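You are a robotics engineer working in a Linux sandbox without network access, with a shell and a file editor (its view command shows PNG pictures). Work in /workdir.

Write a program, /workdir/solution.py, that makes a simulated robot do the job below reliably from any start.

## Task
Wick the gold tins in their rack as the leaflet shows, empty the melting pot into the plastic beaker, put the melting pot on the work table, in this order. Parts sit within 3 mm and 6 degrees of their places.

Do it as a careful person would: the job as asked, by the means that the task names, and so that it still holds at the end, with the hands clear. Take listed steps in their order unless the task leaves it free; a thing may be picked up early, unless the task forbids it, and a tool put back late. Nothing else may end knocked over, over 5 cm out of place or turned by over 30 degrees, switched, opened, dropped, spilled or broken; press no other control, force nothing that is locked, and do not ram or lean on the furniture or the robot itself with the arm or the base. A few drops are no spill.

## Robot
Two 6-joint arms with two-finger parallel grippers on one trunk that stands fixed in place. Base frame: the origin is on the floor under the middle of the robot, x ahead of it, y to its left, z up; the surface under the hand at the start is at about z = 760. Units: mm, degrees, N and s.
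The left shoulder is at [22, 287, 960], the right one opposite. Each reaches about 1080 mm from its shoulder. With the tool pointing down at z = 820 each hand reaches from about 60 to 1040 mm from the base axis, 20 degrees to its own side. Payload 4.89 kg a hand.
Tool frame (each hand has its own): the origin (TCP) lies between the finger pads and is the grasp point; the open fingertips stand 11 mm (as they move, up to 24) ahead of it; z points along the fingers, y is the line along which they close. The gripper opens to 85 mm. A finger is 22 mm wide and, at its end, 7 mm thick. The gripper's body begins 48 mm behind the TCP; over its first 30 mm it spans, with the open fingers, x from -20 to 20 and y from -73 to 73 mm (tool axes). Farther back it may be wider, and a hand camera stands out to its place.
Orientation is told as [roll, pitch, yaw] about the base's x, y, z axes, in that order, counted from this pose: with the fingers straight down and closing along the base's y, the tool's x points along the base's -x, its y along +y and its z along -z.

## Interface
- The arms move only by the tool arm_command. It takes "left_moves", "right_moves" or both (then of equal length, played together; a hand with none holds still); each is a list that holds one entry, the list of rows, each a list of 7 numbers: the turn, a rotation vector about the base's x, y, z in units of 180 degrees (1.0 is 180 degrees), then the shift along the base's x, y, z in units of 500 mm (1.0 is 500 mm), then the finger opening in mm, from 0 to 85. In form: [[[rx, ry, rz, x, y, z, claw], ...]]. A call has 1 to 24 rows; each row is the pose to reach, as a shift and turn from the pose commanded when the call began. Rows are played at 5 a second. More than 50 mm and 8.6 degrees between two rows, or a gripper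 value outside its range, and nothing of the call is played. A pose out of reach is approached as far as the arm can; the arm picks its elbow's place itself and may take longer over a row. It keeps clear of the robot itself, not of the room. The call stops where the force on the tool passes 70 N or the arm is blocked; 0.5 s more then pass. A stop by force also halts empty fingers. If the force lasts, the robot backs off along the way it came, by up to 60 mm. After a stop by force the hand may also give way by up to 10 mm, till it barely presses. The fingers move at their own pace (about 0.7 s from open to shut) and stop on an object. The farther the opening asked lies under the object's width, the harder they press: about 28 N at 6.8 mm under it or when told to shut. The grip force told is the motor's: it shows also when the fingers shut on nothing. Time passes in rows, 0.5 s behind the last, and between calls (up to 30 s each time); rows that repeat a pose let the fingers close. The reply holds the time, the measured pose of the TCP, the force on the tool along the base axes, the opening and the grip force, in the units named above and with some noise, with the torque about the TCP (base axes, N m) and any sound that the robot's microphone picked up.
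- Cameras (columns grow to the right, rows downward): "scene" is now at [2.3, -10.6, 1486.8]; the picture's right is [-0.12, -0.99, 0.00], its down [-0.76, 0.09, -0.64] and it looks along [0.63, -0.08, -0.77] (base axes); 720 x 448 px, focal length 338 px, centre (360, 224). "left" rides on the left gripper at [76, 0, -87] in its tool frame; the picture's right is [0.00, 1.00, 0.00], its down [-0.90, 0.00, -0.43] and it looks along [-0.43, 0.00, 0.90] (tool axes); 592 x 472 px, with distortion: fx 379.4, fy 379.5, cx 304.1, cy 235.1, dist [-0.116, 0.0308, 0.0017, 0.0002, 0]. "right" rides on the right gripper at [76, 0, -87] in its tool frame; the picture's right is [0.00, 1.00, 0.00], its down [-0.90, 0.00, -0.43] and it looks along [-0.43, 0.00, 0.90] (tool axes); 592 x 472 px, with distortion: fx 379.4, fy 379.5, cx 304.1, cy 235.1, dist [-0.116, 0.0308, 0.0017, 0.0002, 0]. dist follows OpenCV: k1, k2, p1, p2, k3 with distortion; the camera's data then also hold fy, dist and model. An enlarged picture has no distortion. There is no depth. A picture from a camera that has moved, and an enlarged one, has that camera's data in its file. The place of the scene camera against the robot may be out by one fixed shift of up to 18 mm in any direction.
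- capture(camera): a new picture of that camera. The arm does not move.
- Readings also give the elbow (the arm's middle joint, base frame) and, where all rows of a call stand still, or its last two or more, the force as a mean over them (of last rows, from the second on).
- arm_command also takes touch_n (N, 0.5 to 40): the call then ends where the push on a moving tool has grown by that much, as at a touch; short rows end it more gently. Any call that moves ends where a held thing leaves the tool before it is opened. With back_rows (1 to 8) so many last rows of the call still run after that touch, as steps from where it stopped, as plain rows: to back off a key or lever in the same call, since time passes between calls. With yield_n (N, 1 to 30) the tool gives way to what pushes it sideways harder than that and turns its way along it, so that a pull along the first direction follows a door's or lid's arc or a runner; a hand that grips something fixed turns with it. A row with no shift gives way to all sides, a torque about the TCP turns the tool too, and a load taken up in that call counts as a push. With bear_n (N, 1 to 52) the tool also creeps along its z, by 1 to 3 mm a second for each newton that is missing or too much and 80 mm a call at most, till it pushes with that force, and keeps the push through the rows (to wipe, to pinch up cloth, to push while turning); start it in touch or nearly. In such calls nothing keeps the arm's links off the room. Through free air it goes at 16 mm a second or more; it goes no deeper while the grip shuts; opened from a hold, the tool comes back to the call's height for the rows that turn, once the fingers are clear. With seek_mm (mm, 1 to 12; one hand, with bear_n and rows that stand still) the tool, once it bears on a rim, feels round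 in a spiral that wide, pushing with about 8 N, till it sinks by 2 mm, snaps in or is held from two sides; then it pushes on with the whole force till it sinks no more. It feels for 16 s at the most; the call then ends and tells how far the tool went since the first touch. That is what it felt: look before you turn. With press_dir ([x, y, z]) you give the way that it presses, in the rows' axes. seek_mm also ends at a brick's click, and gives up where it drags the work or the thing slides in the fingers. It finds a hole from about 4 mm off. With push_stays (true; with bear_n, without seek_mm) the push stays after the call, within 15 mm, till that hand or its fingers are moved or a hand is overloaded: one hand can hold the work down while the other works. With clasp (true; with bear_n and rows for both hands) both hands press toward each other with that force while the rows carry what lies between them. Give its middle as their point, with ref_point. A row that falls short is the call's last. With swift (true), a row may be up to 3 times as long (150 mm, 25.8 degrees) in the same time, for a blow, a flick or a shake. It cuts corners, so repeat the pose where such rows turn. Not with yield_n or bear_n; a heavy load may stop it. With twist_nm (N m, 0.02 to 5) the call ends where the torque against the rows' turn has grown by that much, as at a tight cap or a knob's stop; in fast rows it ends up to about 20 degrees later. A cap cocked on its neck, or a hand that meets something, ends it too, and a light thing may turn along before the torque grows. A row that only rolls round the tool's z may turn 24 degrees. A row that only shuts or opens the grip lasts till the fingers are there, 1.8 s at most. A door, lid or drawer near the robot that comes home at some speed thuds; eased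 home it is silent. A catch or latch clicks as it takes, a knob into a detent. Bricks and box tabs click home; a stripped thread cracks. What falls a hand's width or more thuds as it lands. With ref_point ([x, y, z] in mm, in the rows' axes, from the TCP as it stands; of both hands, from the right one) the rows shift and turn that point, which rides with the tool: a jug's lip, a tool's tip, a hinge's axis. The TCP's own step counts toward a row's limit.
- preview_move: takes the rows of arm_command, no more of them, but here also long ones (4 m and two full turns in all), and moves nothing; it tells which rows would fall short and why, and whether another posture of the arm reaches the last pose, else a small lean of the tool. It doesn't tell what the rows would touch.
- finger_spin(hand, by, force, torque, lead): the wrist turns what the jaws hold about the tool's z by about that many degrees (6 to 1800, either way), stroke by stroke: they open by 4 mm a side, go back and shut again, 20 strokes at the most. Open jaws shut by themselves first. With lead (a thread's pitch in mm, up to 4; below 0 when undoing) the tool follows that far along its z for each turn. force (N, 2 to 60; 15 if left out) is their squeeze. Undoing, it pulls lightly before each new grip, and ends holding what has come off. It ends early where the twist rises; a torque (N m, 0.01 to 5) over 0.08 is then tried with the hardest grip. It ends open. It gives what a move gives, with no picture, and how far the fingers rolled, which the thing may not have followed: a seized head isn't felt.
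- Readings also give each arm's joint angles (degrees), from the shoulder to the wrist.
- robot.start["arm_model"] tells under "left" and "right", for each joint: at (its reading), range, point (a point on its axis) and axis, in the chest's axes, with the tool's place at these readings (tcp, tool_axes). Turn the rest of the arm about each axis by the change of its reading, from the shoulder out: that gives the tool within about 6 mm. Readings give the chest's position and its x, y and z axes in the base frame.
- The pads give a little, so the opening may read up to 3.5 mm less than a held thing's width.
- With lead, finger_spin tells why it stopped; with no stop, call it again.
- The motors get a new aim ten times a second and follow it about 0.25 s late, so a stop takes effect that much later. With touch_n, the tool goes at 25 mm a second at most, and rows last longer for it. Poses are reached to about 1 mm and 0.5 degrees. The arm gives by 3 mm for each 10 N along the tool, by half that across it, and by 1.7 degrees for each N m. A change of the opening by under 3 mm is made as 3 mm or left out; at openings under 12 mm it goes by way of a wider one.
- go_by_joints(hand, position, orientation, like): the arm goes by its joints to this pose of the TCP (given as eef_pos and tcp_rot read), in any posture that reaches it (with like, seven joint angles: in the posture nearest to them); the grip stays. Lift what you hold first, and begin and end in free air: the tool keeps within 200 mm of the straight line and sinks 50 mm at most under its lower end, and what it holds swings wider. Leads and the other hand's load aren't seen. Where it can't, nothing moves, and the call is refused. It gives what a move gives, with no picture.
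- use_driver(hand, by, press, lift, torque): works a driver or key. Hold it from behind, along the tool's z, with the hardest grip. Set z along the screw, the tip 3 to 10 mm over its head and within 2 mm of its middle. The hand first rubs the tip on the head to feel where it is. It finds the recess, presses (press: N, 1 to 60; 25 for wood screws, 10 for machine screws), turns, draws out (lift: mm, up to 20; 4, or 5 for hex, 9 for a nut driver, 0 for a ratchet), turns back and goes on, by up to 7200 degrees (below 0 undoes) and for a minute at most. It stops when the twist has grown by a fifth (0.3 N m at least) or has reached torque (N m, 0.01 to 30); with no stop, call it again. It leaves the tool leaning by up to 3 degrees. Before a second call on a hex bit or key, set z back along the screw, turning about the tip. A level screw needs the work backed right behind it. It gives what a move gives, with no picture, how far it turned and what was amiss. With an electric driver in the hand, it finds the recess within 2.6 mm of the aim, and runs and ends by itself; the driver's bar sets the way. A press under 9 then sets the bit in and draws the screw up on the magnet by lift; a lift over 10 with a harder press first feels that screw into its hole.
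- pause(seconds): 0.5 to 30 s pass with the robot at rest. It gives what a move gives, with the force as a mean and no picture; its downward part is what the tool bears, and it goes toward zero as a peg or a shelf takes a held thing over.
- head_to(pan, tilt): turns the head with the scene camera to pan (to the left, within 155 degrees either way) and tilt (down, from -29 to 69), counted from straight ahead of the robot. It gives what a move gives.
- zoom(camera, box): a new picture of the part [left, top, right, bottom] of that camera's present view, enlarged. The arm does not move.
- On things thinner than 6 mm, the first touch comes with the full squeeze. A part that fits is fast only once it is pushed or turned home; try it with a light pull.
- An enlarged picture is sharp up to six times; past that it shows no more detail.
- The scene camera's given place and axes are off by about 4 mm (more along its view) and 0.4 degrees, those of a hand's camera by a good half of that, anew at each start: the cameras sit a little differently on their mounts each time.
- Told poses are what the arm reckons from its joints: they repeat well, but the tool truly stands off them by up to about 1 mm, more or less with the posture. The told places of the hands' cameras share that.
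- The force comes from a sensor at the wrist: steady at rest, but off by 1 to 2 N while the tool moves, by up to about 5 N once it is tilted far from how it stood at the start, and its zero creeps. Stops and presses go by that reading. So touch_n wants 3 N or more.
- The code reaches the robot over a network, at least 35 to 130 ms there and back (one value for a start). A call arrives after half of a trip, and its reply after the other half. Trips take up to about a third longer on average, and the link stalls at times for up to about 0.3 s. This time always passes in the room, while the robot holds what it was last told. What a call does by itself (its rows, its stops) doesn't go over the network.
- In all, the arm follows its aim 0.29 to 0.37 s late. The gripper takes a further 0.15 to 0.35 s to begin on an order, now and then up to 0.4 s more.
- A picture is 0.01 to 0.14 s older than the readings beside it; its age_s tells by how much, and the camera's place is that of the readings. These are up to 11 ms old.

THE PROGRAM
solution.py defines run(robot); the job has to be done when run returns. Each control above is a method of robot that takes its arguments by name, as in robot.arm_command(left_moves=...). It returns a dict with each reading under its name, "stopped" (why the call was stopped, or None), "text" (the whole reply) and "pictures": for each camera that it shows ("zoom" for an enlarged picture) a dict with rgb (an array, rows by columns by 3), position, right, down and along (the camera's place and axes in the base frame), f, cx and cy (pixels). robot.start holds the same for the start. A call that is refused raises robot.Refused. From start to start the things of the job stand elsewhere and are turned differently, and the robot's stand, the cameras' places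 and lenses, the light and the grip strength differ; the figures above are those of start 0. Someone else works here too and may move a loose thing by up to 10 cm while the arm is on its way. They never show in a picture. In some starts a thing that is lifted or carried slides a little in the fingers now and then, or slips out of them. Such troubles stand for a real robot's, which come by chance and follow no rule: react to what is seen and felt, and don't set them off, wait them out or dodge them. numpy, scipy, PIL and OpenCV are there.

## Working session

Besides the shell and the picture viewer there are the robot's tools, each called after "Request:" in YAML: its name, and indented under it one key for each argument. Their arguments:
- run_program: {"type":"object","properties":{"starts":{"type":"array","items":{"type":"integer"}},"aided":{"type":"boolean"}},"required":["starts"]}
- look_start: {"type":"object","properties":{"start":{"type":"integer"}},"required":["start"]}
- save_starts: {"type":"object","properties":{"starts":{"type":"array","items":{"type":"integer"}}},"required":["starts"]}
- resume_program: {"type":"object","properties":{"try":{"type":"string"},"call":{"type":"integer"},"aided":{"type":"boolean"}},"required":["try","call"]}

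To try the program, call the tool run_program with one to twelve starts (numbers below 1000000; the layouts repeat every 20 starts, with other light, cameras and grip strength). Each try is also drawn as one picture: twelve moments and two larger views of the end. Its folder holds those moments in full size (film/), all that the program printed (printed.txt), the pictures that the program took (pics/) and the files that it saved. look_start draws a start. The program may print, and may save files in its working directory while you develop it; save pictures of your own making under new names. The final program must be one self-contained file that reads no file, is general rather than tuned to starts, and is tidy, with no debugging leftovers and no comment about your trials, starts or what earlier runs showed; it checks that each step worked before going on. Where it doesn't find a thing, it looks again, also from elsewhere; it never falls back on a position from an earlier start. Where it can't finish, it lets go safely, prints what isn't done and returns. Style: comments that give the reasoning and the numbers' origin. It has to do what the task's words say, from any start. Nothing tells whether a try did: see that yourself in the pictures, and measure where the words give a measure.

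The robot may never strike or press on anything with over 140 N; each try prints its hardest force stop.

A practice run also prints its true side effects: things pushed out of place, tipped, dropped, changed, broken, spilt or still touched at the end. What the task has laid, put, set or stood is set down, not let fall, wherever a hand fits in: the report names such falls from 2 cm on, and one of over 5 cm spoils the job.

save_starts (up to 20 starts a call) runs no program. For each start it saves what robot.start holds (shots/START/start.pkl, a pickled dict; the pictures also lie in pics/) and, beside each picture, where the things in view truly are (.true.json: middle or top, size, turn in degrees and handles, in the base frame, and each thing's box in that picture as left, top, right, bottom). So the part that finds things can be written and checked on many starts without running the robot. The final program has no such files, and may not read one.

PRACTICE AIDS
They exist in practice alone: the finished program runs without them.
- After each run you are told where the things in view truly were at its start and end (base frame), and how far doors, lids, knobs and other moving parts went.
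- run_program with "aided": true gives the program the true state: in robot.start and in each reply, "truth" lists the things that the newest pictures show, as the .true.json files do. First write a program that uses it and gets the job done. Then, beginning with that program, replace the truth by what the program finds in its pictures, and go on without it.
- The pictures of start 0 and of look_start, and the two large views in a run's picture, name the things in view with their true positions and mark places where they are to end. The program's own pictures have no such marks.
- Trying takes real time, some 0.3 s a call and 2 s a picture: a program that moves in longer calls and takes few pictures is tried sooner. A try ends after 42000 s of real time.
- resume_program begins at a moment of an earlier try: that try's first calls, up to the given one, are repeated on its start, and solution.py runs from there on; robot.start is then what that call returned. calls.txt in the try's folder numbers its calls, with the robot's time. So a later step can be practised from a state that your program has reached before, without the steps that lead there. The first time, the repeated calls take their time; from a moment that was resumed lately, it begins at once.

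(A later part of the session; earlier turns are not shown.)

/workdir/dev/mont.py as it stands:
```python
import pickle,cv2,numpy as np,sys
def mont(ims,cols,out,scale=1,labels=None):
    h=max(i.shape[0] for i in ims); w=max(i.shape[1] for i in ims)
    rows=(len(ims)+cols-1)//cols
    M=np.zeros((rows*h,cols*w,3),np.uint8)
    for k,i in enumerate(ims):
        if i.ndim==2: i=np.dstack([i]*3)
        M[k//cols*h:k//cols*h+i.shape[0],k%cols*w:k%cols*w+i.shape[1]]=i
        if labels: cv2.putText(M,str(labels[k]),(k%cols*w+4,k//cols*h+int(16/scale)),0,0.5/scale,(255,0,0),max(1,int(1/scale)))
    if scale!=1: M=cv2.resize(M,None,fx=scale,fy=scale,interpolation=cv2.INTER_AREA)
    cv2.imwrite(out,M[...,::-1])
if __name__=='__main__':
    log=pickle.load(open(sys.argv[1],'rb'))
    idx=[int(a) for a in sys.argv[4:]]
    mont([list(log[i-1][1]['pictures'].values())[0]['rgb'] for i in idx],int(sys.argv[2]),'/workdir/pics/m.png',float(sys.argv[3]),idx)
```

```bash
cd /workdir && cat src/d_room.py src/e_job.py
```

```text
# ---------------------------------------------------------------- keeping clear
# An obstacle is an array of balls (x, y, z, radius). Big or tippy things get a margin in their radius.

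HAND_BOXES = [((-53, -39, -200), (39, 39, -80)), ((38, -17, -126), (102, 17, -80))]  # the gripper's base; the camera


def balls(thing, outlines, radius):
    points = thing.at(np.vstack(outlines)[:, :3])
    return np.c_[points, np.full(len(points), radius)]


def leaflet_balls(leaflet):
    """A tent 420 mm long: the board up to its top, 265 mm high, and the strut behind it."""
    return balls(leaflet, [stroke((foot, y, 0), (156, y, 268), 26) for foot in (0, 193) for y in np.arange(0, -421, -15)], 14)


def beaker_balls(beaker):
    return balls(beaker, [ring(0, 0, -z, BEAKER_RADIUS + 7 * (z == 0), 30) for z in range(0, 90, 10)], 10)


def pot_balls(pot, radius=10):
    """The bowl with its spouts, the handle, and the hook across from it."""
    return balls(pot, [ring(0, 0, -z, r, 48) for z, r in ((0, 73), (15, 60), (30, 56), (45, 52), (56, 42))]
                 + [HANDLE, ring(11 - HANDLE_END, 0, 0, 11, 8), stroke((70, 0, 0), (100, 0, -10), 4)], radius)


def rack_balls(rack):
    pins = [balls(rack, [stroke(pin + low * UP, pin + high * UP, 6) for pin in PINS], radius)
            for low, high, radius in ((RACK_TOP, PIN_SHOULDER - 3, 6.5), (PIN_SHOULDER, PIN_TOP, 3))]
    # The block is taken 6 mm low, or the fingers' small gap over it would hide their gap to the pins.
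    return np.vstack(pins + [balls(rack, [stroke((x, -60, RACK_TOP - 6), (x, 60, RACK_TOP - 6), 20) for x in np.linspace(-86, 86, 29)], 0)])


def clearance(arm, pos, angles, opening, obstacles, load=None, near=None):
    """The least gap (mm) that the hand, its load (a box in the tool's frame), the wrist and the forearm have
    to the obstacles and the boards on the table. Minus infinity where the arm can't take the pose."""
    joints = arm.solve(pos, angles, near)
    if joints is None:
        return -np.inf
    axes = tool_axes(*angles)
    corners = np.array([corner for box in HAND_BOXES for corner in itertools.product(*zip(*box))])
    gaps = [min(100.0, pos[2] + (corners @ axes[2]).min() - TABLE - BOARD_TOP)]
    close = obstacles[np.linalg.norm(obstacles[:, :3] - pos, axis=1) < 300]
    if len(close):
        local = (close[:, :3] - pos) @ axes
        for low, high in finger_boxes(opening) + HAND_BOXES + ([] if load is None else [load]):
            gaps.append((np.linalg.norm(local - np.clip(local, low, high), axis=1) - close[:, 3]).min())
    # The links are tubes of 42 mm radius; the wrist's last two axes cross 242 mm behind the TCP.
    elbow, forearm, wrist = arm.links(joints)[3][3:6]
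    cross = pos - 242 * axes[:, 2]
    tubes = [(elbow, forearm), (forearm - 0.2 * (wrist - forearm), wrist), (wrist - 0.15 * (cross - wrist), cross),
             (cross - 20 * axes[:, 2], cross + 60 * axes[:, 2])]
    gaps.append(np.array(tubes)[..., 2].min() - 42 - TABLE - BOARD_TOP)
    for start, end in tubes if len(obstacles) else []:
        share = np.clip((obstacles[:, :3] - start) @ (end - start) / ((end - start) ** 2).sum(), 0, 1)
        gaps.append((np.linalg.norm(obstacles[:, :3] - start - np.outer(share, end - start), axis=1) - obstacles[:, 3]).min() - 42)
    return float(min(gaps))


def route(arm, pos, angles, obstacles, load=None):
    """The stops of a clear way to a pose: straight if it can be, else over a higher level, turning on
    the way, first or last. None if there is no such way."""
    start, begin = arm.aim_pos, arm.angles
    pos, angles = np.array(pos, float), np.array(angles, float)
    opening = max(arm.opening, arm.claw)

    def gap(at, turned):
        return clearance(arm, at, turned, opening, obstacles, load)

    def clear(stops):
        for (a, from_angles), (b, to_angles) in zip([(start, begin)] + stops, stops):
            count = int(np.linalg.norm(b - a) / 20 + np.abs(to_angles - from_angles).sum() / 10) + 2
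            if any(gap(a + t * (b - a), from_angles + t * (to_angles - from_angles)) < wanted
                   for t in np.linspace(0, 1, count)[1:]):
                return False
        return True

    wanted = max(min(8.0, gap(start, begin) - 1, gap(pos, angles) - 1), -8.0)
    ways = [[(pos, angles)], [(start, angles), (pos, angles)], [(pos, begin), (pos, angles)]]
    for level in max(start[2], pos[2]) + np.array([0, 40, 100, 200]):
        above_start, above_end = np.r_[start[:2], level], np.r_[pos[:2], level]
        ways += [[(above_start, begin)] + middle + [(above_end, angles), (pos, angles)]
                 for middle in ([], [(above_start, angles)], [(above_end, begin)])]
    return next(filter(clear, ways), None)
# ---------------------------------------------------------------- what is where

@dataclasses.dataclass(eq=False)
class Kind:
    """How a kind of part is seen, held and seated."""

    name: str
    half_size: tuple
    outline: object
    spot: object  # finds upright ones
    least_score: float  # that spot gives a true one
    levels: tuple  # the heights that it may stand at: (beside the rack, on the rack)
    spot_fallen: object
    least_support: float  # that a fit gives a true one
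    wide: float  # the opening to come down with
    shut: float  # the opening to hold with
    grip_height: float  # of the fingertips over the part's foot
    side_grip: tuple  # for a lying part: the fingertips' height over its foot and their reach past its axis
    most_lean: float  # of the tool when seating it
    seats: list  # in the rack's frame
    slack: float  # how far from its seat it may sit

    @property
    def is_round(self):
        return self.half_size[0] == self.half_size[1]

    def middle(self, thing):
        return thing.at(self.half_size[2] * UP)

    def corners(self, thing):
        """Points that a part lies within."""
        around = ring(0, 0, 0, 1.05, 12)[:, :2] if self.is_round else itertools.product((-1, 1), (-1, 1))
        return thing.at(np.array([(x, y, z) for x, y in around for z in (0, 2)]) * self.half_size)

    def fit_freely(self, guess, views):
        thing = fit(self.outline, guess, views, (4, 4, 4, 10, 10, 10), (5, 2.5, 1.2, 0.8))
        thing.support -= 0.1  # a fit with more freedom has to be clearly better than an upright one
        return thing

    def measure(self, guess, views):
        """Fits a part to several pictures: upright, or leaning a little."""
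        fits = [fit(self.outline, guess, views, (3, 3, 3, 0, 0, 0 if self.is_round else 3))]
        for way in range(0, 360, 60) if fits[0].support < 0.7 else ():
            axes = turn(spin(way)[:, 0], 10) @ guess.axes
            fits.append(self.fit_freely(Thing(self.middle(guess) - self.half_size[2] * axes[:, 2], axes), views))
        return max(fits, key=lambda thing: thing.support)

    def balls(self, thing):
        if self is WICK:
            return balls(thing, [stroke((0, 0, 0), (0, 0, WICK_HEIGHT), 10)], 4)
        if self is TIN:
            return balls(thing, [ring(0, 0, z, TIN_RADIUS, 30) for z in (0, TIN_HEIGHT / 2, TIN_HEIGHT)], 0)
        return balls(thing, [oblong(*self.half_size[:2], BAR_HEIGHT, 4)], 0)


# A tin is foil, so the jaws are asked for just 3 mm under its width. They take its upper 9 mm, as it sinks
# 8 mm into the rack; leaning by over 15 degrees, a fingertip's corner would meet the rack first.
TIN = Kind("tin", (TIN_RADIUS, TIN_RADIUS, TIN_HEIGHT / 2), tin_outline,
           spot=spot_tins, least_score=0.7, levels=((BOARD_FLOOR, 0.0), (POCKET_FLOOR, RACK_TOP)),
           spot_fallen=fallen_tins, least_support=0.5, wide=52, shut=35, grip_height=10, side_grip=(1, 9),
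           most_lean=15, seats=[(x, y, z) for x, y, z in POCKETS.tolist()], slack=2.5)
# A wick is taken by its top, so the fingers stay over the tin and hide little of the tab. It has 2.4 mm of play
# in the bar's hole, of which the bar's own error may take 0.9.
WICK = Kind("wick", (TAB_RADIUS, TAB_RADIUS, WICK_HEIGHT / 2), wick_outline,
            spot=spot_wicks, least_score=0.4, levels=((1.0, BOARD_TOP - 2), (WICK_FLOOR, RACK_TOP)),
            spot_fallen=fallen_wicks, least_support=0.55, wide=18, shut=0, grip_height=27, side_grip=(6, 3.3),
            most_lean=30, seats=[(x, y, WICK_FLOOR) for x, y, _ in POCKETS.tolist()], slack=1.5)
# A bar is taken by its middle, between the wicks.
BAR = Kind("bar", (82, 8, BAR_HEIGHT / 2), BAR_OUTLINE,
           spot=spot_bars, least_score=0.7, levels=((RAIL_TOP, 0.0), (PIN_SHOULDER,)),
           spot_fallen=fallen_bars, least_support=0.62, wide=30, shut=12, grip_height=0.5, side_grip=(0, 0),
           most_lean=30, seats=[(0, y, PIN_SHOULDER) for y in (-31, 31)], slack=2.5)


class Bench:
    """What is known of the table, how to find out more, and how to move over it."""

    def __init__(self, robot):
        self.robot = robot
        self.left, self.right = Arm(robot, "left"), Arm(robot, "right")
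        self.table = {self.left: TABLE, self.right: TABLE}
        self.rack = self.beaker = self.pot = self.leaflet = None
        self.loose = {TIN: [], WICK: [], BAR: []}  # parts that wait
        self.placed = {TIN: {}, WICK: {}, BAR: {}}  # by seat, in the rack's frame
        self.store = {}  # about where each kind of part was found
        self.homes = {}  # for each kind, flat places to set it aside on

    # ------------------------------------------------------------ moving

    def obstacles(self, *without):
        found = [np.zeros((0, 4))]
        for thing, shape in ((self.leaflet, leaflet_balls), (self.beaker, beaker_balls), (self.pot, pot_balls), (self.rack, rack_balls)):
            if thing is not None and thing not in without:
                found.append(shape(thing))
        for kind in self.loose:
            found += [kind.balls(thing) for thing in self.loose[kind] if thing not in without]
            found += [kind.balls(thing.carried_by(self.rack.pos, self.rack.axes)) for thing in self.placed[kind].values()]
        return np.vstack(found)

    def travel(self, arm, pos, angles, load=None, **pace):
        """Goes by a clear way; load is a box in the tool's frame."""
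        stops = route(arm, pos, angles, self.obstacles(), load)
        if stops is None:
            raise NoWay(f"the {arm.name} arm has no clear way")
        for stop, turned in stops:
            if np.linalg.norm(stop - arm.aim_pos) + np.abs(turned - arm.angles).sum() > 0.01:
                stopped = arm.move(stop, turned, **pace)
                if stopped:
                    raise (NoWay if stopped == FELL_SHORT else Trouble)(f"the {arm.name} arm didn't get through: {stopped}")

    def park(self, arm):
        """High up at its own side, out of the scene camera's view of the table and of the other arm's way."""
        arm.claw = 85.0
        side = 1 if arm is self.left else -1
        self.travel(arm, (480, 440 * side, TABLE + 420), (180, 50, 0) if arm.flipped else (0, 0, 0))

    def views_of(self, arm, target, stands, margin=None):
        """Pictures of a place from stands (distance, yaw, slant); those that the arm can't take are left out."""
        views = []
        for stand in stands:
            pos, angles = arm.camera_at(target, *stand)
            if clearance(arm, pos, angles, arm.claw, self.obstacles()) > 8:
                with contextlib.suppress(NoWay):
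                    self.travel(arm, pos, angles)
                    views.append(arm.look() if margin is None else arm.look(target, margin))
        return views

    # ------------------------------------------------------------ finding things

    def overview(self):
        """Rough places from the scene camera, with the head turned further to each side if need be."""
        pan, tilt = self.robot.start["head pan, tilt"]
        for arm in (self.left, self.right):
            self.park(arm)
        for shift in (0, 25, -25):
            if shift:
                self.robot.head_to(pan=pan + shift, tilt=tilt)
            views = [View(self.robot.capture(camera="scene")["pictures"]["scene"])]
            middle, half = (550, 0), (300, 520)  # what the hands can reach of the table
            rack = spot_rack(views, middle, half, TABLE)[0]
            if self.rack is None and rack.support > 0.72:
                self.rack = rack
            for kind in (TIN, BAR):
                things = kind.spot(views, middle, half, TABLE + kind.levels[0][0])[:len(kind.seats)]
                places = [thing.pos for thing in things if thing.support > kind.least_score]
                if places and kind not in self.store:
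                    self.store[kind] = np.mean(places, 0)
            if self.rack is not None and len(self.store) == 2:
                self.store[WICK] = self.store[BAR] - [30, 0, 0]  # the wicks stand round the bars' board
                return spot_pot(views, (720, 250), 280, TABLE + HOT_PLATE + POT_DEPTH)[0]
        raise Trouble("the rack, the tins and the bars aren't all in sight")

    def calibrated(self, arm, views):
        result = calibrate(views, TABLE)
        if result is None:
            raise Trouble(f"the {arm.name} camera sees too little of the cloth to measure with")
        arm.camera_error, self.table[arm] = result
        return [view.corrected(arm.camera_error) for view in views]

    def survey_left(self):
        """The left hand's camera measures itself, the tins, the pot and the beaker, all from well above them."""
        pot = self.overview()
        arm, tins = self.left, self.store[TIN]
        between = (tins + pot.pos) / 2 * [1, 1, 0] + [20, -30, TABLE + 60]
        back = self.views_of(arm, between + [0, 100, 0], [(420, 0, 15)])
        back += self.views_of(arm, between, [(400, 40, 38), (420, 0, 25), (400, -40, 38)])
        views = self.calibrated(arm, back + self.views_of(arm, tins, [(340, -60, 30), (300, 0, 20), (330, 70, 15)]))
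        self.look_at_rack(arm)
        self.note(arm, TIN, views[len(back):], tins, 160)
        self.homes[TIN] = self.homes[WICK] = list(self.loose[TIN])
        self.find_pot(views[:len(back)], between)
        self.find_beaker(arm, views[:len(back)], between, 0, self.pot)

    def survey_right(self):
        """The right hand's camera measures the leaflet first, from above its top, as the wrist works close to it."""
        arm, board = self.right, self.store[WICK] * [1, 1, 0] + TABLE * UP
        views = []
        for shift in ((60, -230, 130), (60, -330, 160), (160, -200, 160)):
            for along, stand in ((-50, (400, -30, 30)), (0, (400, -50, 45)), (60, (400, -75, 40))):
                views += self.views_of(arm, board + shift + [along, 0, 0], [stand])
            self.leaflet = find_leaflet(views, TABLE)
            if self.leaflet is not None:
                break
        else:
            raise Trouble("the leaflet isn't in sight, so the right arm can't keep clear of it")
        far = len(views)
        views = self.calibrated(arm, views + self.views_of(arm, board, [(330, -130, 35), (330, -90, 42), (330, -45, 42), (300, 0, 25)]))
        self.leaflet = find_leaflet(views[:far], self.table[arm]) or self.leaflet
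        for kind in (BAR, WICK):
            self.note(arm, kind, views[far:], board, 160)
        self.homes[BAR] = list(self.loose[BAR])

    def find_pot(self, views, middle):
        """It stands on the hot plate, unless it has slipped from the hand."""
        arm = self.left
        rims = self.table[arm] + POT_DEPTH + np.array([HOT_PLATE, 0])
        for shift in ((0, 0, 0), (100, 150, 0), (100, -100, 0), None):
            for rim in rims if views else []:
                for guess in spot_pot(views, middle, 300, rim)[:2]:
                    pot = fit(POT_OUTLINE, guess, views, (4, 4, 0, 0, 0, 3))
                    if guess.support > 0.55 and pot.support > 0.4:
                        self.pot = pot
                        return
            if shift is not None:
                views = self.views_of(arm, np.r_[middle[:2], rims[0]] + shift, [(330, 25, 25), (330, -25, 25)])
        raise Trouble("the melting pot isn't in sight")

    def find_beaker(self, arm, views, middle, yaw, pot):
        """The clear beaker shows only by its faint rim, so each likely place, other than the pot's, is looked at
        closely, towards about this yaw. Returns the last picture, from where the hand still is."""
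        table = self.table[arm]
        for shift in ((0, 0, 0), (0, 120, 0), (0, -120, 0), None):
            guesses = spot_beaker(views, middle, 280, table) if views else []
            for guess in [g for g in guesses if g.support > 0.35 and apart(g.pos, pot.pos) > 95][:2]:
                close = self.views_of(arm, guess.pos - 30 * UP, [(300, yaw - 35, 30), (330, yaw + 35, 40)], 75)
                beaker = fit_beaker(guess, close) if close else None
                if beaker is not None and beaker.support > 0.42:
                    self.beaker = beaker
                    return close[-1]
            if shift is not None:
                stands = [(380, yaw + 35, 35), (360, yaw, 25), (380, yaw - 35, 35)]
                views = self.views_of(arm, np.r_[middle[:2], table + 60] + shift, stands)
        raise Trouble("the beaker isn't in sight")

    def measure_rack(self, arm, load=None):
        """Measures the rack anew, as it is loose. False if the picture doesn't show it well enough."""
        view = arm.look()
        if load is not None:
            blank(open_view(view), view, arm.pos + load @ arm.axes.T)
        edges = np.vstack([RACK_EDGE, SHOULDERS] + [ring(*seat[:2], RACK_TOP, 20, 28) for seat in TIN.seats if seat not in self.placed[TIN]])
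        # The bars hide much of the rack, so their own edges have to stand in.
        bars = [np.c_[bar.at(BAR_OUTLINE[:, :3]), BAR_OUTLINE[:, 3:]] for bar in self.placed[BAR].values()]

        def best_near(guess):
            bare = np.ones_like(open_view(view))
            for kind in (TIN, BAR):
                for thing in self.placed[kind].values():
                    blank(bare, view, guess.at(kind.corners(thing)))
            outline = np.vstack([edges[sample(bare, view.project(guess.at(edges[:, :3]))[None])[0] > 0.99]] + bars)
            # Several starts, as the rack's lower edge runs close beside its upper one.
            starts = [Thing(guess.pos + [x, y, 0], guess.axes) for x, y in ((0, 0), (2.5, 0), (-2.5, 0), (0, 2.5), (0, -2.5))]
            return max((fit(outline, start, [view], (4, 4, 1, 0, 0, 4)) for start in starts), key=lambda rack: rack.support)

        rack = best_near(self.rack)
        if rack.support < 0.8:
            for guess in spot_rack_edges([view], self.rack.pos, 110, self.table[arm]):
                guess.axes = spin(self.rack.yaw + wrap(guess.yaw - self.rack.yaw, 180))
                rack = max(rack, best_near(guess), key=lambda rack: rack.support)
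        print("  rack", rack.pos.round(2), round(rack.yaw, 1), round(rack.support, 2))
        if rack.support > 0.7:
            self.rack = rack
        return rack.support > 0.7

    def look_at_rack(self, arm):
        """Measures the rack with an empty hand; from higher up and from other sides if need be."""
        for distance, yaw in ((260, 0), (260, -50), (380, 0), (380, -60), (380, 60)):
            with contextlib.suppress(NoWay):
                self.travel(arm, *arm.camera_at(self.rack.at(RACK_TOP * UP), distance, yaw, 20))
                if self.measure_rack(arm):
                    return
        raise Trouble("the rack can't be made out")

    def on_rack(self, points):
        """Whether any of these points is over the rack."""
        return bool((np.abs((points - self.rack.pos) @ self.rack.axes)[..., :2] < (88, 60)).all(-1).any())

    def book(self, kind, seat, thing):
        """Books a part as placed if it sits on this seat."""
        local = thing.seen_from(self.rack.pos, self.rack.axes)
        in_line = kind.is_round or abs(wrap(local.yaw, 180)) < 3
        if apart(local.pos, seat) < kind.slack and abs(local.pos[2] - seat[2]) < 2.5 and local.tilt < 4 and in_line:
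            self.placed[kind][seat] = local
        return seat in self.placed[kind]

    def note(self, arm, kind, views, middle, half, fallen=False):
        """Renews what is known of the loose parts of a kind within half mm of a place."""
        if len(views) < 2:
            return
        found = []
        for on_rack, levels in enumerate(kind.levels):
            for level in levels:
                found += [kind.measure(guess, views) for guess in kind.spot(views, middle, half, self.table[arm] + level)
                          if guess.support > kind.least_score and self.on_rack(guess.pos) == on_rack]
        if fallen:
            found += [kind.fit_freely(guess, views) for guess in kind.spot_fallen(views, middle, half, self.table[arm])]
        loose = [thing for thing in self.loose[kind] if np.abs(thing.pos - middle)[:2].max() > half - 10]
        taken = [kind.middle(thing) for thing in loose] + [self.rack.at(kind.middle(thing)) for thing in self.placed[kind].values()]
        taken += [self.rack.at(pin + z * UP) for pin in PINS for z in (RACK_TOP, PIN_SHOULDER, PIN_TOP)] * (kind is WICK)
        for thing in sorted(found, key=lambda thing: -thing.support):
            alone = all(np.linalg.norm(kind.middle(thing) - place) > max(14, kind.half_size[1]) for place in taken)
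            if thing.support > kind.least_support and alone:
                loose.append(thing)
                taken.append(kind.middle(thing))
        self.loose[kind] = loose
        print("  note", kind.name, middle.round(), len(views), [(kind.middle(t).round(1).tolist(), round(t.tilt), round(t.support, 2)) for t in loose])

    def find(self, arm, kind, place):
        """Looks for the parts that aren't accounted for: first at this place, then wherever else they may be."""
        if arm.pos[2] < TABLE + 130:
            arm.move(np.r_[arm.aim_pos[:2], TABLE + 130], step=10.0)
        arm.claw = 85.0
        self.look_at_rack(arm)
        rack, store = self.rack.pos, self.store[kind]
        around = [centre + [ahead, 0, 0] for ahead in (0, 130, -130) for centre in (store, rack)]
        for middle in [place] + around + [store + 130 * unit(store - rack), rack - 130 * unit(store - rack)]:
            middle = np.r_[middle[:2], self.table[arm] + 10]
            stands = [(330, yaw, slant) for yaw, slant in ((-100, 38), (-50, 38), (0, 25), (60, 20))]
            self.note(arm, kind, self.views_of(arm, middle, stands, 110 + kind.half_size[0]), middle, 115, fallen=True)
            if len(self.loose[kind]) + len(self.placed[kind]) >= len(kind.seats):
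                return
        if not self.loose[kind]:  # else the missing one may yet show, under another
            raise Trouble(f"a {kind.name} is nowhere to be seen")
```

```bash
cd /workdir && cat src/g_pouring.py; cat dev/log.py dev/util.py
```

```text
# ---------------------------------------------------------------- emptying the pot

# The handle is two wires, between which the pot can swing in the fingers. Gripped near the bowl with the tool
# leaning this much, the handle's end comes up against the gripper's body, which stops the swing.
HANDLE_GRIP, HANDLE_LEAN, PAD_MIDDLE = 107.0, 63.0, 4.5
FULL_ROLL = 88.0  # the bowl's wall is level at about 75 degrees; past 90 the handle would swing free
CARRY_LEVEL = 195.0  # of the pot's rim over the table: its bottom then clears the beaker by 30 mm


class Pourer:
    """The left hand handles the pot, while the right hand's camera keeps an eye on the beaker."""

    def __init__(self, bench):
        self.bench, self.arm = bench, bench.left
        self.held = None  # the pot in the tool's frame
        self.origin = None  # where it stood
        self.spots = []  # bare places for the pot, with the room round each
        self.watched = None  # how well the beaker shows from where the right hand is

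    def pour(self):
        self.look_round()
        self.persist(self.empty)

    def put_away(self):
        self.persist(self.set_down)

    def persist(self, step):
        """Does a step with the pot in the hand, taking the pot anew if it slips or doesn't sit well."""
        bench, arm = self.bench, self.arm
        for attempt in range(3):
            try:
                if self.held is None:
                    self.take()
                return step()
            except Lost as lost:
                print("  lost", lost)
                if self.held is not None and self.holds():
                    self.give_up()
                place = bench.pot.pos if self.held is None else self.held.carried_by(arm.pos, arm.axes).pos
                self.held, arm.claw = None, 55.0
                arm.move(arm.pos + HOVER * UP, step=10.0)
                bench.find_pot([], place)
        raise Trouble("the melting pot doesn't stay in the fingers")

    def look_round(self):
        """Finds room for the pot, and the beaker anew, before the pot is in the hand."""
        bench, arm = self.bench, self.arm
        middle = np.r_[(bench.rack.pos + bench.store[BAR])[:2] / 2 + [120, 0], bench.table[arm]]
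        views = []
        for shift in ((0, 0, 0), (0, 150, 0), (60, 300, 0)):
            views += bench.views_of(arm, middle + shift, [(380, -50, 22), (400, -10, 12), (380, 25, 22)])
            grid = Grid(middle + [0, 100, 0], (220, 320), 1.5)
            room = bare_cloth(views, grid, bench.table[arm]) if views else np.zeros(grid.xy.shape[:2])
            # The pot stands on a base of 45 mm radius.
            self.spots = [spot for spot in best_places(grid, room[None], [0], bench.table[arm], 15, 25) if spot.support > 54]
            if self.spots:
                break
        else:
            raise Trouble("there is no bare place on the table for the pot")
        print("  spots", [(s.pos[:2].round(), round(s.support)) for s in self.spots[:4]])
        bench.park(arm)
        self.watch_beaker()

    def watch_beaker(self):
        bench, arm = self.bench, self.bench.right
        middle = bench.beaker.pos - 30 * UP
        view = bench.find_beaker(arm, bench.views_of(arm, middle, [(360, 10, 30), (360, 60, 35)]), middle, 40,
                                 bench.pot or self.origin)
        self.watched = fit(BEAKER_OUTLINE, bench.beaker, [view], (2, 2, 0, 0, 0, 0), (2.5, 1.2), 0.015).support

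    def beaker_stays(self):
        beaker = self.bench.beaker
        view = self.bench.right.look(beaker.pos - 30 * UP, 75)
        seen = fit(BEAKER_OUTLINE, beaker, [view], (2, 2, 0, 0, 0, 0), (2.5, 1.2), 0.015)
        return seen.support > 0.65 * self.watched and apart(seen.pos, beaker.pos) < 3

    def grasp_pose(self, pot):
        angles = (pot.yaw + 180, HANDLE_LEAN, 0)
        return pot.at([-HANDLE_GRIP, 0, HANDLE_LEVEL]) - PAD_MIDDLE * tool_axes(*angles)[:, 2], angles

    def holds(self):
        return 28 < self.arm.opening < 40  # across both wires

    def take(self):
        bench, arm = self.bench, self.arm
        if not arm.flipped:
            arm.flip(arm.pos, (180, 50, 0))
        for attempt in range(4):
            arm.claw = 55.0
            pos, angles = self.grasp_pose(bench.pot)
            bench.travel(arm, pos + HOVER * UP, angles)
            pot = fit(POT_OUTLINE, bench.pot, [arm.look()], (3, 3, 0, 0, 0, 2), (5, 2.5, 1.2))
            if pot.support > 0.45:
                pos, angles = self.grasp_pose(pot)
                bench.pot = pot
                if not (arm.move(pos + 25 * UP, angles, step=10.0, touch_n=8.0) or arm.move(pos, step=4.0, touch_n=3.0)):
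                    arm.grip(0)
                    print("  pot grip", arm.opening, arm.squeeze, arm.pos - pos, pot.support)
                    if self.holds():
                        self.held, self.origin, bench.pot = pot.seen_from(arm.pos, arm.axes), pot, None
                        arm.move(pos + 12 * UP, step=2.0)
                        arm.move(pos + (bench.table[arm] + CARRY_LEVEL - pot.pos[2]) * UP, step=6.0)
                        return self.measure_held()
                    arm.grip(55)
                arm.move(pos + HOVER * UP, step=10.0)
            bench.find_pot([], bench.pot.pos)
        raise Trouble("the melting pot can't be gripped")

    def measure_held(self):
        """The pot sags in the fingers by a few degrees, and may slide. Returns the picture, in the tool's frame."""
        view = self.arm.look().in_hand()
        pads, best = np.array([0, 0, PAD_MIDDLE]), Thing(self.held.pos)
        for slide, sag in itertools.product((0, 6, 12), (0, 3, -3, 6, 9, 12, 16, 20)):
            swing = turn([0, 1, 0], -sag)
            guess = Thing(pads + swing @ (self.held.at([slide, 0, 0]) - pads), swing @ self.held.axes)
            best = max(best, fit(POT_RIM, guess, [view], (3, 1, 3, 1, 3, 0), (4, 2, 1.2)), key=lambda pot: pot.support)
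            if best.support > 0.78:
                break
        print("  pot held", best.pos.round(1), tool_angles(best.axes.T, 180).round(1), best.support, self.arm.opening)
        if best.support < 0.48 or not self.holds():
            raise Lost("the melting pot isn't in the hand as it should be")
        self.held = best
        return view

    def wax_left(self):
        """Whether the far half of the bowl's floor is yellow: log(green / blue) is 0.6 under wax, 0.1 for bare steel."""
        view = self.measure_held()
        floor = self.held.at([(x, y, 4 - POT_DEPTH) for x in range(14, 35, 2) for y in range(-16, 17, 2)])
        return np.median(sample(hues(view), view.project(floor)[None])[..., 1]) > 0.35

    def pose_for(self, point, place, yaw, roll=0.0):
        """The tool's pose that has this point of the pot at a place, with the handle level, pointing
        away from the yaw, and the pot rolled about it to the right."""
        angles = (yaw + 180, tool_angles(self.held.axes.T, 180)[1], -roll)
        return place - tool_axes(*angles) @ self.held.at(point), angles

    def carry(self, pos, angles):
        """Slowly, so that the wax doesn't slop."""
        self.bench.travel(self.arm, pos, angles, step=12.0, turn_step=2.5)

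    def pour_pose(self, yaw, roll):
        """The lip stays 10 mm short of the beaker's middle, as the stream arches, and sinks as the bowl's
        bottom swings clear of the beaker."""
        side = np.copysign(1, roll)
        lip = self.bench.beaker.pos + spin(yaw) @ [0, 10 * side, np.interp(abs(roll), [0, 40, 60, 80], [80, 45, 28, 22])]
        return self.pose_for([0, -POT_LIP * side, 0], lip, yaw, roll)

    def plan_pour(self):
        """The yaw and the side with the most room; rather to the right, where the right camera sees past the pot."""
        obstacles, plans = self.bench.obstacles(self.bench.beaker), []
        for side, yaw in itertools.product((1, -1), np.arange(-50, 31, 10)):
            gap = min(clearance(self.arm, *self.pour_pose(yaw, side * roll), 40, obstacles) for roll in (1, 30, 60, FULL_ROLL))
            plans.append((min(gap, 25) + 8 * side - 0.1 * abs(yaw - self.origin.yaw), gap, yaw, side))
        print("  pour plan", max(plans))
        if max(plans)[1] < 5:
            raise Trouble("there is no room to pour")
        return max(plans)[2:]

    def roll(self, yaw, side, first, last, step):
        rolls = np.linspace(first, last, int(abs(last - first) / step) + 2)[1:]
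        stopped = self.arm.follow([self.pour_pose(yaw, side * roll) for roll in rolls])
        if stopped:
            raise Trouble(f"the pour was stopped: {stopped}")

    def empty(self):
        bench, arm = self.bench, self.arm
        aside = arm.aim_pos, arm.angles
        for attempt in range(5):
            yaw, side = self.plan_pour()
            pos, angles = self.pour_pose(yaw, side * 0.1)
            self.carry(np.r_[pos[:2], aside[0][2]], angles)
            self.measure_held()
            # The beaker may be moved meanwhile, so it is looked at until just before the wax runs, at about 40 degrees.
            there = self.beaker_stays() and not arm.move(*self.pour_pose(yaw, side * 0.1), step=6.0, turn_step=2.0)
            if there:
                self.roll(yaw, side, 0.1, 20, 2.0)
                there = self.beaker_stays()
                if there:
                    self.roll(yaw, side, 20, FULL_ROLL, 0.7)
                    bench.robot.pause(seconds=5)  # for the last drops
                self.roll(yaw, side, FULL_ROLL if there else 20, 0.1, 3.0 if there else 2.0)
            arm.move(np.r_[arm.aim_pos[:2], aside[0][2]], step=8.0)
            if not there:
                self.carry(*aside)
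                self.watch_beaker()
            elif not self.wax_left():
                return
        raise Trouble("the wax couldn't be got into the beaker")

    def set_down(self):
        bench, arm = self.bench, self.arm
        bench.park(bench.right)
        obstacles, plans, taken = bench.obstacles(), [], []
        for spot, yaw in itertools.product(self.spots, np.arange(-80, 61, 10)):
            if np.min(apart(obstacles, spot.pos) - obstacles[:, 3]) > POT_RADIUS:
                poses = [self.pose_for([0, 0, -POT_DEPTH], spot.pos + lift * UP, yaw) for lift in (0, CARRY_LEVEL - POT_DEPTH)]
                gap = min(clearance(arm, *pose, 55, obstacles) for pose in poses)
                if gap > 4:
                    plans.append((min(gap, 20) + min(spot.support, 72) - 0.05 * abs(yaw), Thing(spot.pos + POT_DEPTH * UP, spin(yaw))))
        for score, place in sorted(plans, key=lambda plan: -plan[0]):
            if all(apart(place.pos, other.pos) > 25 for other in taken):
                with contextlib.suppress(NoWay):
                    print("  set plan", score, place.pos, place.yaw)
                    self.carry_over(place)
                    self.measure_held()
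                    if self.lower(place):
                        break
                    taken.append(place)
                    arm.move(*self.pose_over(place), step=8.0)
        else:
            raise Trouble("there is no room to set the pot down")
        self.let_go(place)
        bench.pot = fit(POT_OUTLINE, place, [arm.look()], (5, 5, 1, 3, 3, 3), (5, 2.5, 1.2))
        print("  pot stands", bench.pot.support, bench.pot.tilt)
        if bench.pot.support < 0.4 or bench.pot.tilt > 4:
            raise Trouble("the melting pot doesn't seem to stand flat on the table")

    def pose_over(self, place):
        return self.pose_for([0, 0, 0], np.r_[place.pos[:2], self.bench.table[self.arm] + CARRY_LEVEL], place.yaw)

    def carry_over(self, place):
        self.carry(*self.pose_over(place))

    def lower(self, place):
        """Lowers the pot until something bears its weight (2.5 N when empty). False if that is too high up."""
        arm, base = self.arm, place.at(-POT_DEPTH * UP)
        if arm.move(*self.pose_for([0, 0, -POT_DEPTH], base + 14 * UP, place.yaw), step=10.0, touch_n=8.0):
            return False
        hanging = arm.weigh()
        for lift in (5, 0, -3, -6, -9, -12):
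            touched = arm.move(*self.pose_for([0, 0, -POT_DEPTH], base + lift * UP, place.yaw), step=1.5, touch_n=3.0)
            w = arm.weigh()
            print("  lower", lift, touched, w - hanging, arm.pos)
            if touched or w > hanging + 1.5:
                break
        return lift <= 0

    def let_go(self, place):
        self.arm.grip(55)
        self.held, self.bench.pot = None, place
        self.arm.move(self.arm.pos + HOVER * UP, step=8.0)

    def give_up(self):
        """Levels the pot and stands it back where it was."""
        arm = self.arm
        arm.move(arm.aim_pos + 2 * abs(arm.angles[2]) * UP, arm.angles * [1, 1, 0], step=6.0, turn_step=2.5)
        self.carry_over(self.origin)
        self.lower(self.origin)
        self.let_go(self.origin)


# ---------------------------------------------------------------- the whole job

def run(robot):
    bench = Bench(robot)
    tins, wicks, bars = Placer(bench, bench.left, TIN), Placer(bench, bench.right, WICK), Placer(bench, bench.right, BAR)
    pourer = Pourer(bench)
    steps = [("seating the tins", lambda: seat_tins(bench, tins)),
             ("standing the wicks and laying the bars", lambda: thread_wicks(bench, wicks, bars)),
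             ("emptying the melting pot", pourer.pour),
             ("putting the melting pot on the table", pourer.put_away)]
    for number, (_, step) in enumerate(steps):
        try:
            step()
        except (Trouble, robot.Refused) as trouble:
            print(f"Stopped, as {trouble}. Not done: {', '.join(name for name, _ in steps[number:])}.")
            break
    else:
        print("The tins are wicked, the wax is in the beaker and the melting pot stands on the table.")
    for arm in (bench.right, bench.left):
        try:
            for hand in (tins, wicks, bars, pourer):
                if hand.arm is arm and hand.held is not None:
                    hand.give_up()
            bench.park(arm)
        except (Trouble, robot.Refused) as trouble:
            print(f"The {arm.name} hand couldn't be cleared away, as {trouble}.")


# ---- dev logging
import pickle as _pk, sys as _sys, traceback as _tb
np.set_printoptions(suppress=True); _LOG=[]; _run=run; _fit=fit; _out=open('dev.txt','w')
def _p(*a): print(*a,file=_out,flush=True)
print0=print
def _vd(v): return {k:x for k,x in v.__dict__.items() if k!='cache'}
_T=[0]
def fit(outline,guess,views,*a,**k):
    r=_fit(outline,guess,views,*a,**k); who=_sys._getframe(1).f_code.co_name
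    name=outline.__name__ if callable(outline) else next((n for n,x in globals().items() if x is outline),'?')
    _LOG.append((who,name,[_vd(v) for v in views],guess.__dict__.copy(),r.__dict__.copy()))
    if who not in('<listcomp>','<genexpr>','fit_beaker') and not(who=='measure' and a[0][3]): _p(len(_LOG)-1,'t%.0f'%_T[0],who,name,r.pos.round(2),'d',(r.pos-guess.pos).round(2),'rot',np.degrees(Rotation.from_matrix(r.axes@guess.axes.T).as_rotvec()).round(1),'s%.2f'%r.support)
    return r
_MOVES=[]; _follow=Arm.follow
def _f(s,poses,**k):
    try: return _follow(s,poses,**k)
    finally: _MOVES.append((_sys._getframe(2).f_code.co_name,s.name,_T[0],np.array(poses[-1][0]),np.array(poses[-1][1]),s.pos,s.axes,s.joints,s.force,s.opening,s.squeeze,k))
Arm.follow=_f
class _P:
    def __init__(s,r): s.r=r; s.n=0
    def __getattr__(s,n):
        f=getattr(s.r,n)
        if n in('start','Refused'): return f
        def g(**k):
            r=f(**k); s.n+=1; _T[0]=r.get('time',_T[0])
            if r.get('stopped') and 'as much as was asked' not in r['stopped']: _p('   call',s.n,'t%.0f'%_T[0],'STOP',r['stopped'][:200])
            snd=[l for l in r.get('text','').split('\n') if 'sound' in l.lower() or 'hear' in l.lower()]
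            if snd: _p('   call',s.n,snd)
            return r
        return g
def run(robot):
    global print
    P=_P(robot)
    def print(*a,**k):
        if 'file' in k: return print0(*a,**k)
        _p('   call',P.n,*a)
        if not str(a[0]).startswith(' '): print0(*a)
    try: _run(P)
    except Exception: _p(_tb.format_exc()); print0(_tb.format_exc()[-100:])
    _pk.dump(_LOG,open('fits.pkl','wb')); _pk.dump(_MOVES,open('moves.pkl','wb'))
import pickle,glob,numpy as np,cv2,sol
from sol import *
from mont import mont
np.set_printoptions(precision=2,suppress=True,linewidth=170)
def mkview(d):
    v=View.__new__(View); v.__dict__.update(d); v.cache={}; return v
def loadlog(f):
    log,T=pickle.load(open(f,'rb'))
    return {k:[mkview(d) for d in v] for k,v in log.items()},T
def tr(T,n): return [t for k,t in T.items() if k[0]==n]
def show(ims,cols,scale=1,labels=None): mont(ims,cols,'/workdir/pics/m.png',scale,labels)
def dots(v,P,im=None,col=(255,0,255),r=12):
    im=v.rgb.copy() if im is None else im
    for u in v.project(np.reshape(P,(-1,3))): cv2.circle(im,tuple(np.clip(u*16,-1e5,1e5).round().astype(int).tolist()),r,col,-1,cv2.LINE_AA,4)
    return im
def data():
    return {s:({k:[mkview(d) for d in v] for k,v in l.items()},T) for s,(l,T) in pickle.load(open('/workdir/dev/data.pkl','rb')).items()}
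def over(v,th,outline,im=None,r=12,col=(255,0,255)):
    rows=outline((v.eye-th.pos)@th.axes) if callable(outline) else outline
    return dots(v,th.at(rows[:,:3]),im,col,r)
def crop(v,im,P,m,size=300):
    u=v.project(P); h=m*pixels_per_mm(v,P); M=np.array([[size/2/h,0,size/2-u[0]*size/2/h],[0,size/2/h,size/2-u[1]*size/2/h]])
    return cv2.warpAffine(im,M,(size,size),flags=cv2.INTER_CUBIC)
def resid(v,th,outline,reach=1.0,faint=.03):
    rows=outline((v.eye-th.pos)@th.axes) if callable(outline) else outline
    P=th.at(rows[:,:3]); e,a,vis,f=edges_near(v,P,rows[:,3:6]@th.axes.T,rows[:,6],reach,faint)
    r=((e-v.project(P))*a).sum(1)/pixels_per_mm(v,th.pos); r[~f]=np.nan; return rows,r
def fits(run):
    out=[]
    for who,name,vs,g,r in pickle.load(open(glob.glob(f'/workdir/runs/{run}/fits.pkl')[0],'rb')):
        G,R=Thing.__new__(Thing),Thing.__new__(Thing); G.__dict__=g; R.__dict__=r
        out.append((who,getattr(sol,name,None),[mkview(v) for v in vs],G,R))
    return out
def showfits(run,idx,cols=3,scale=1,r=14,mask=False,gain=1):
    F=fits(run); ims=[]
    for i in idx:
        who,o,vs,g,t=F[i]
        for v in vs[:2]:
            im=np.clip(v.rgb*float(gain),0,255).astype(np.uint8)
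            if mask: im[cv2.Canny((open_view(v)*255).astype(np.uint8),50,100)>0]=(0,255,0)
            ims.append(over(v,t,o,im,r=r))
    show(ims,cols,scale)
```

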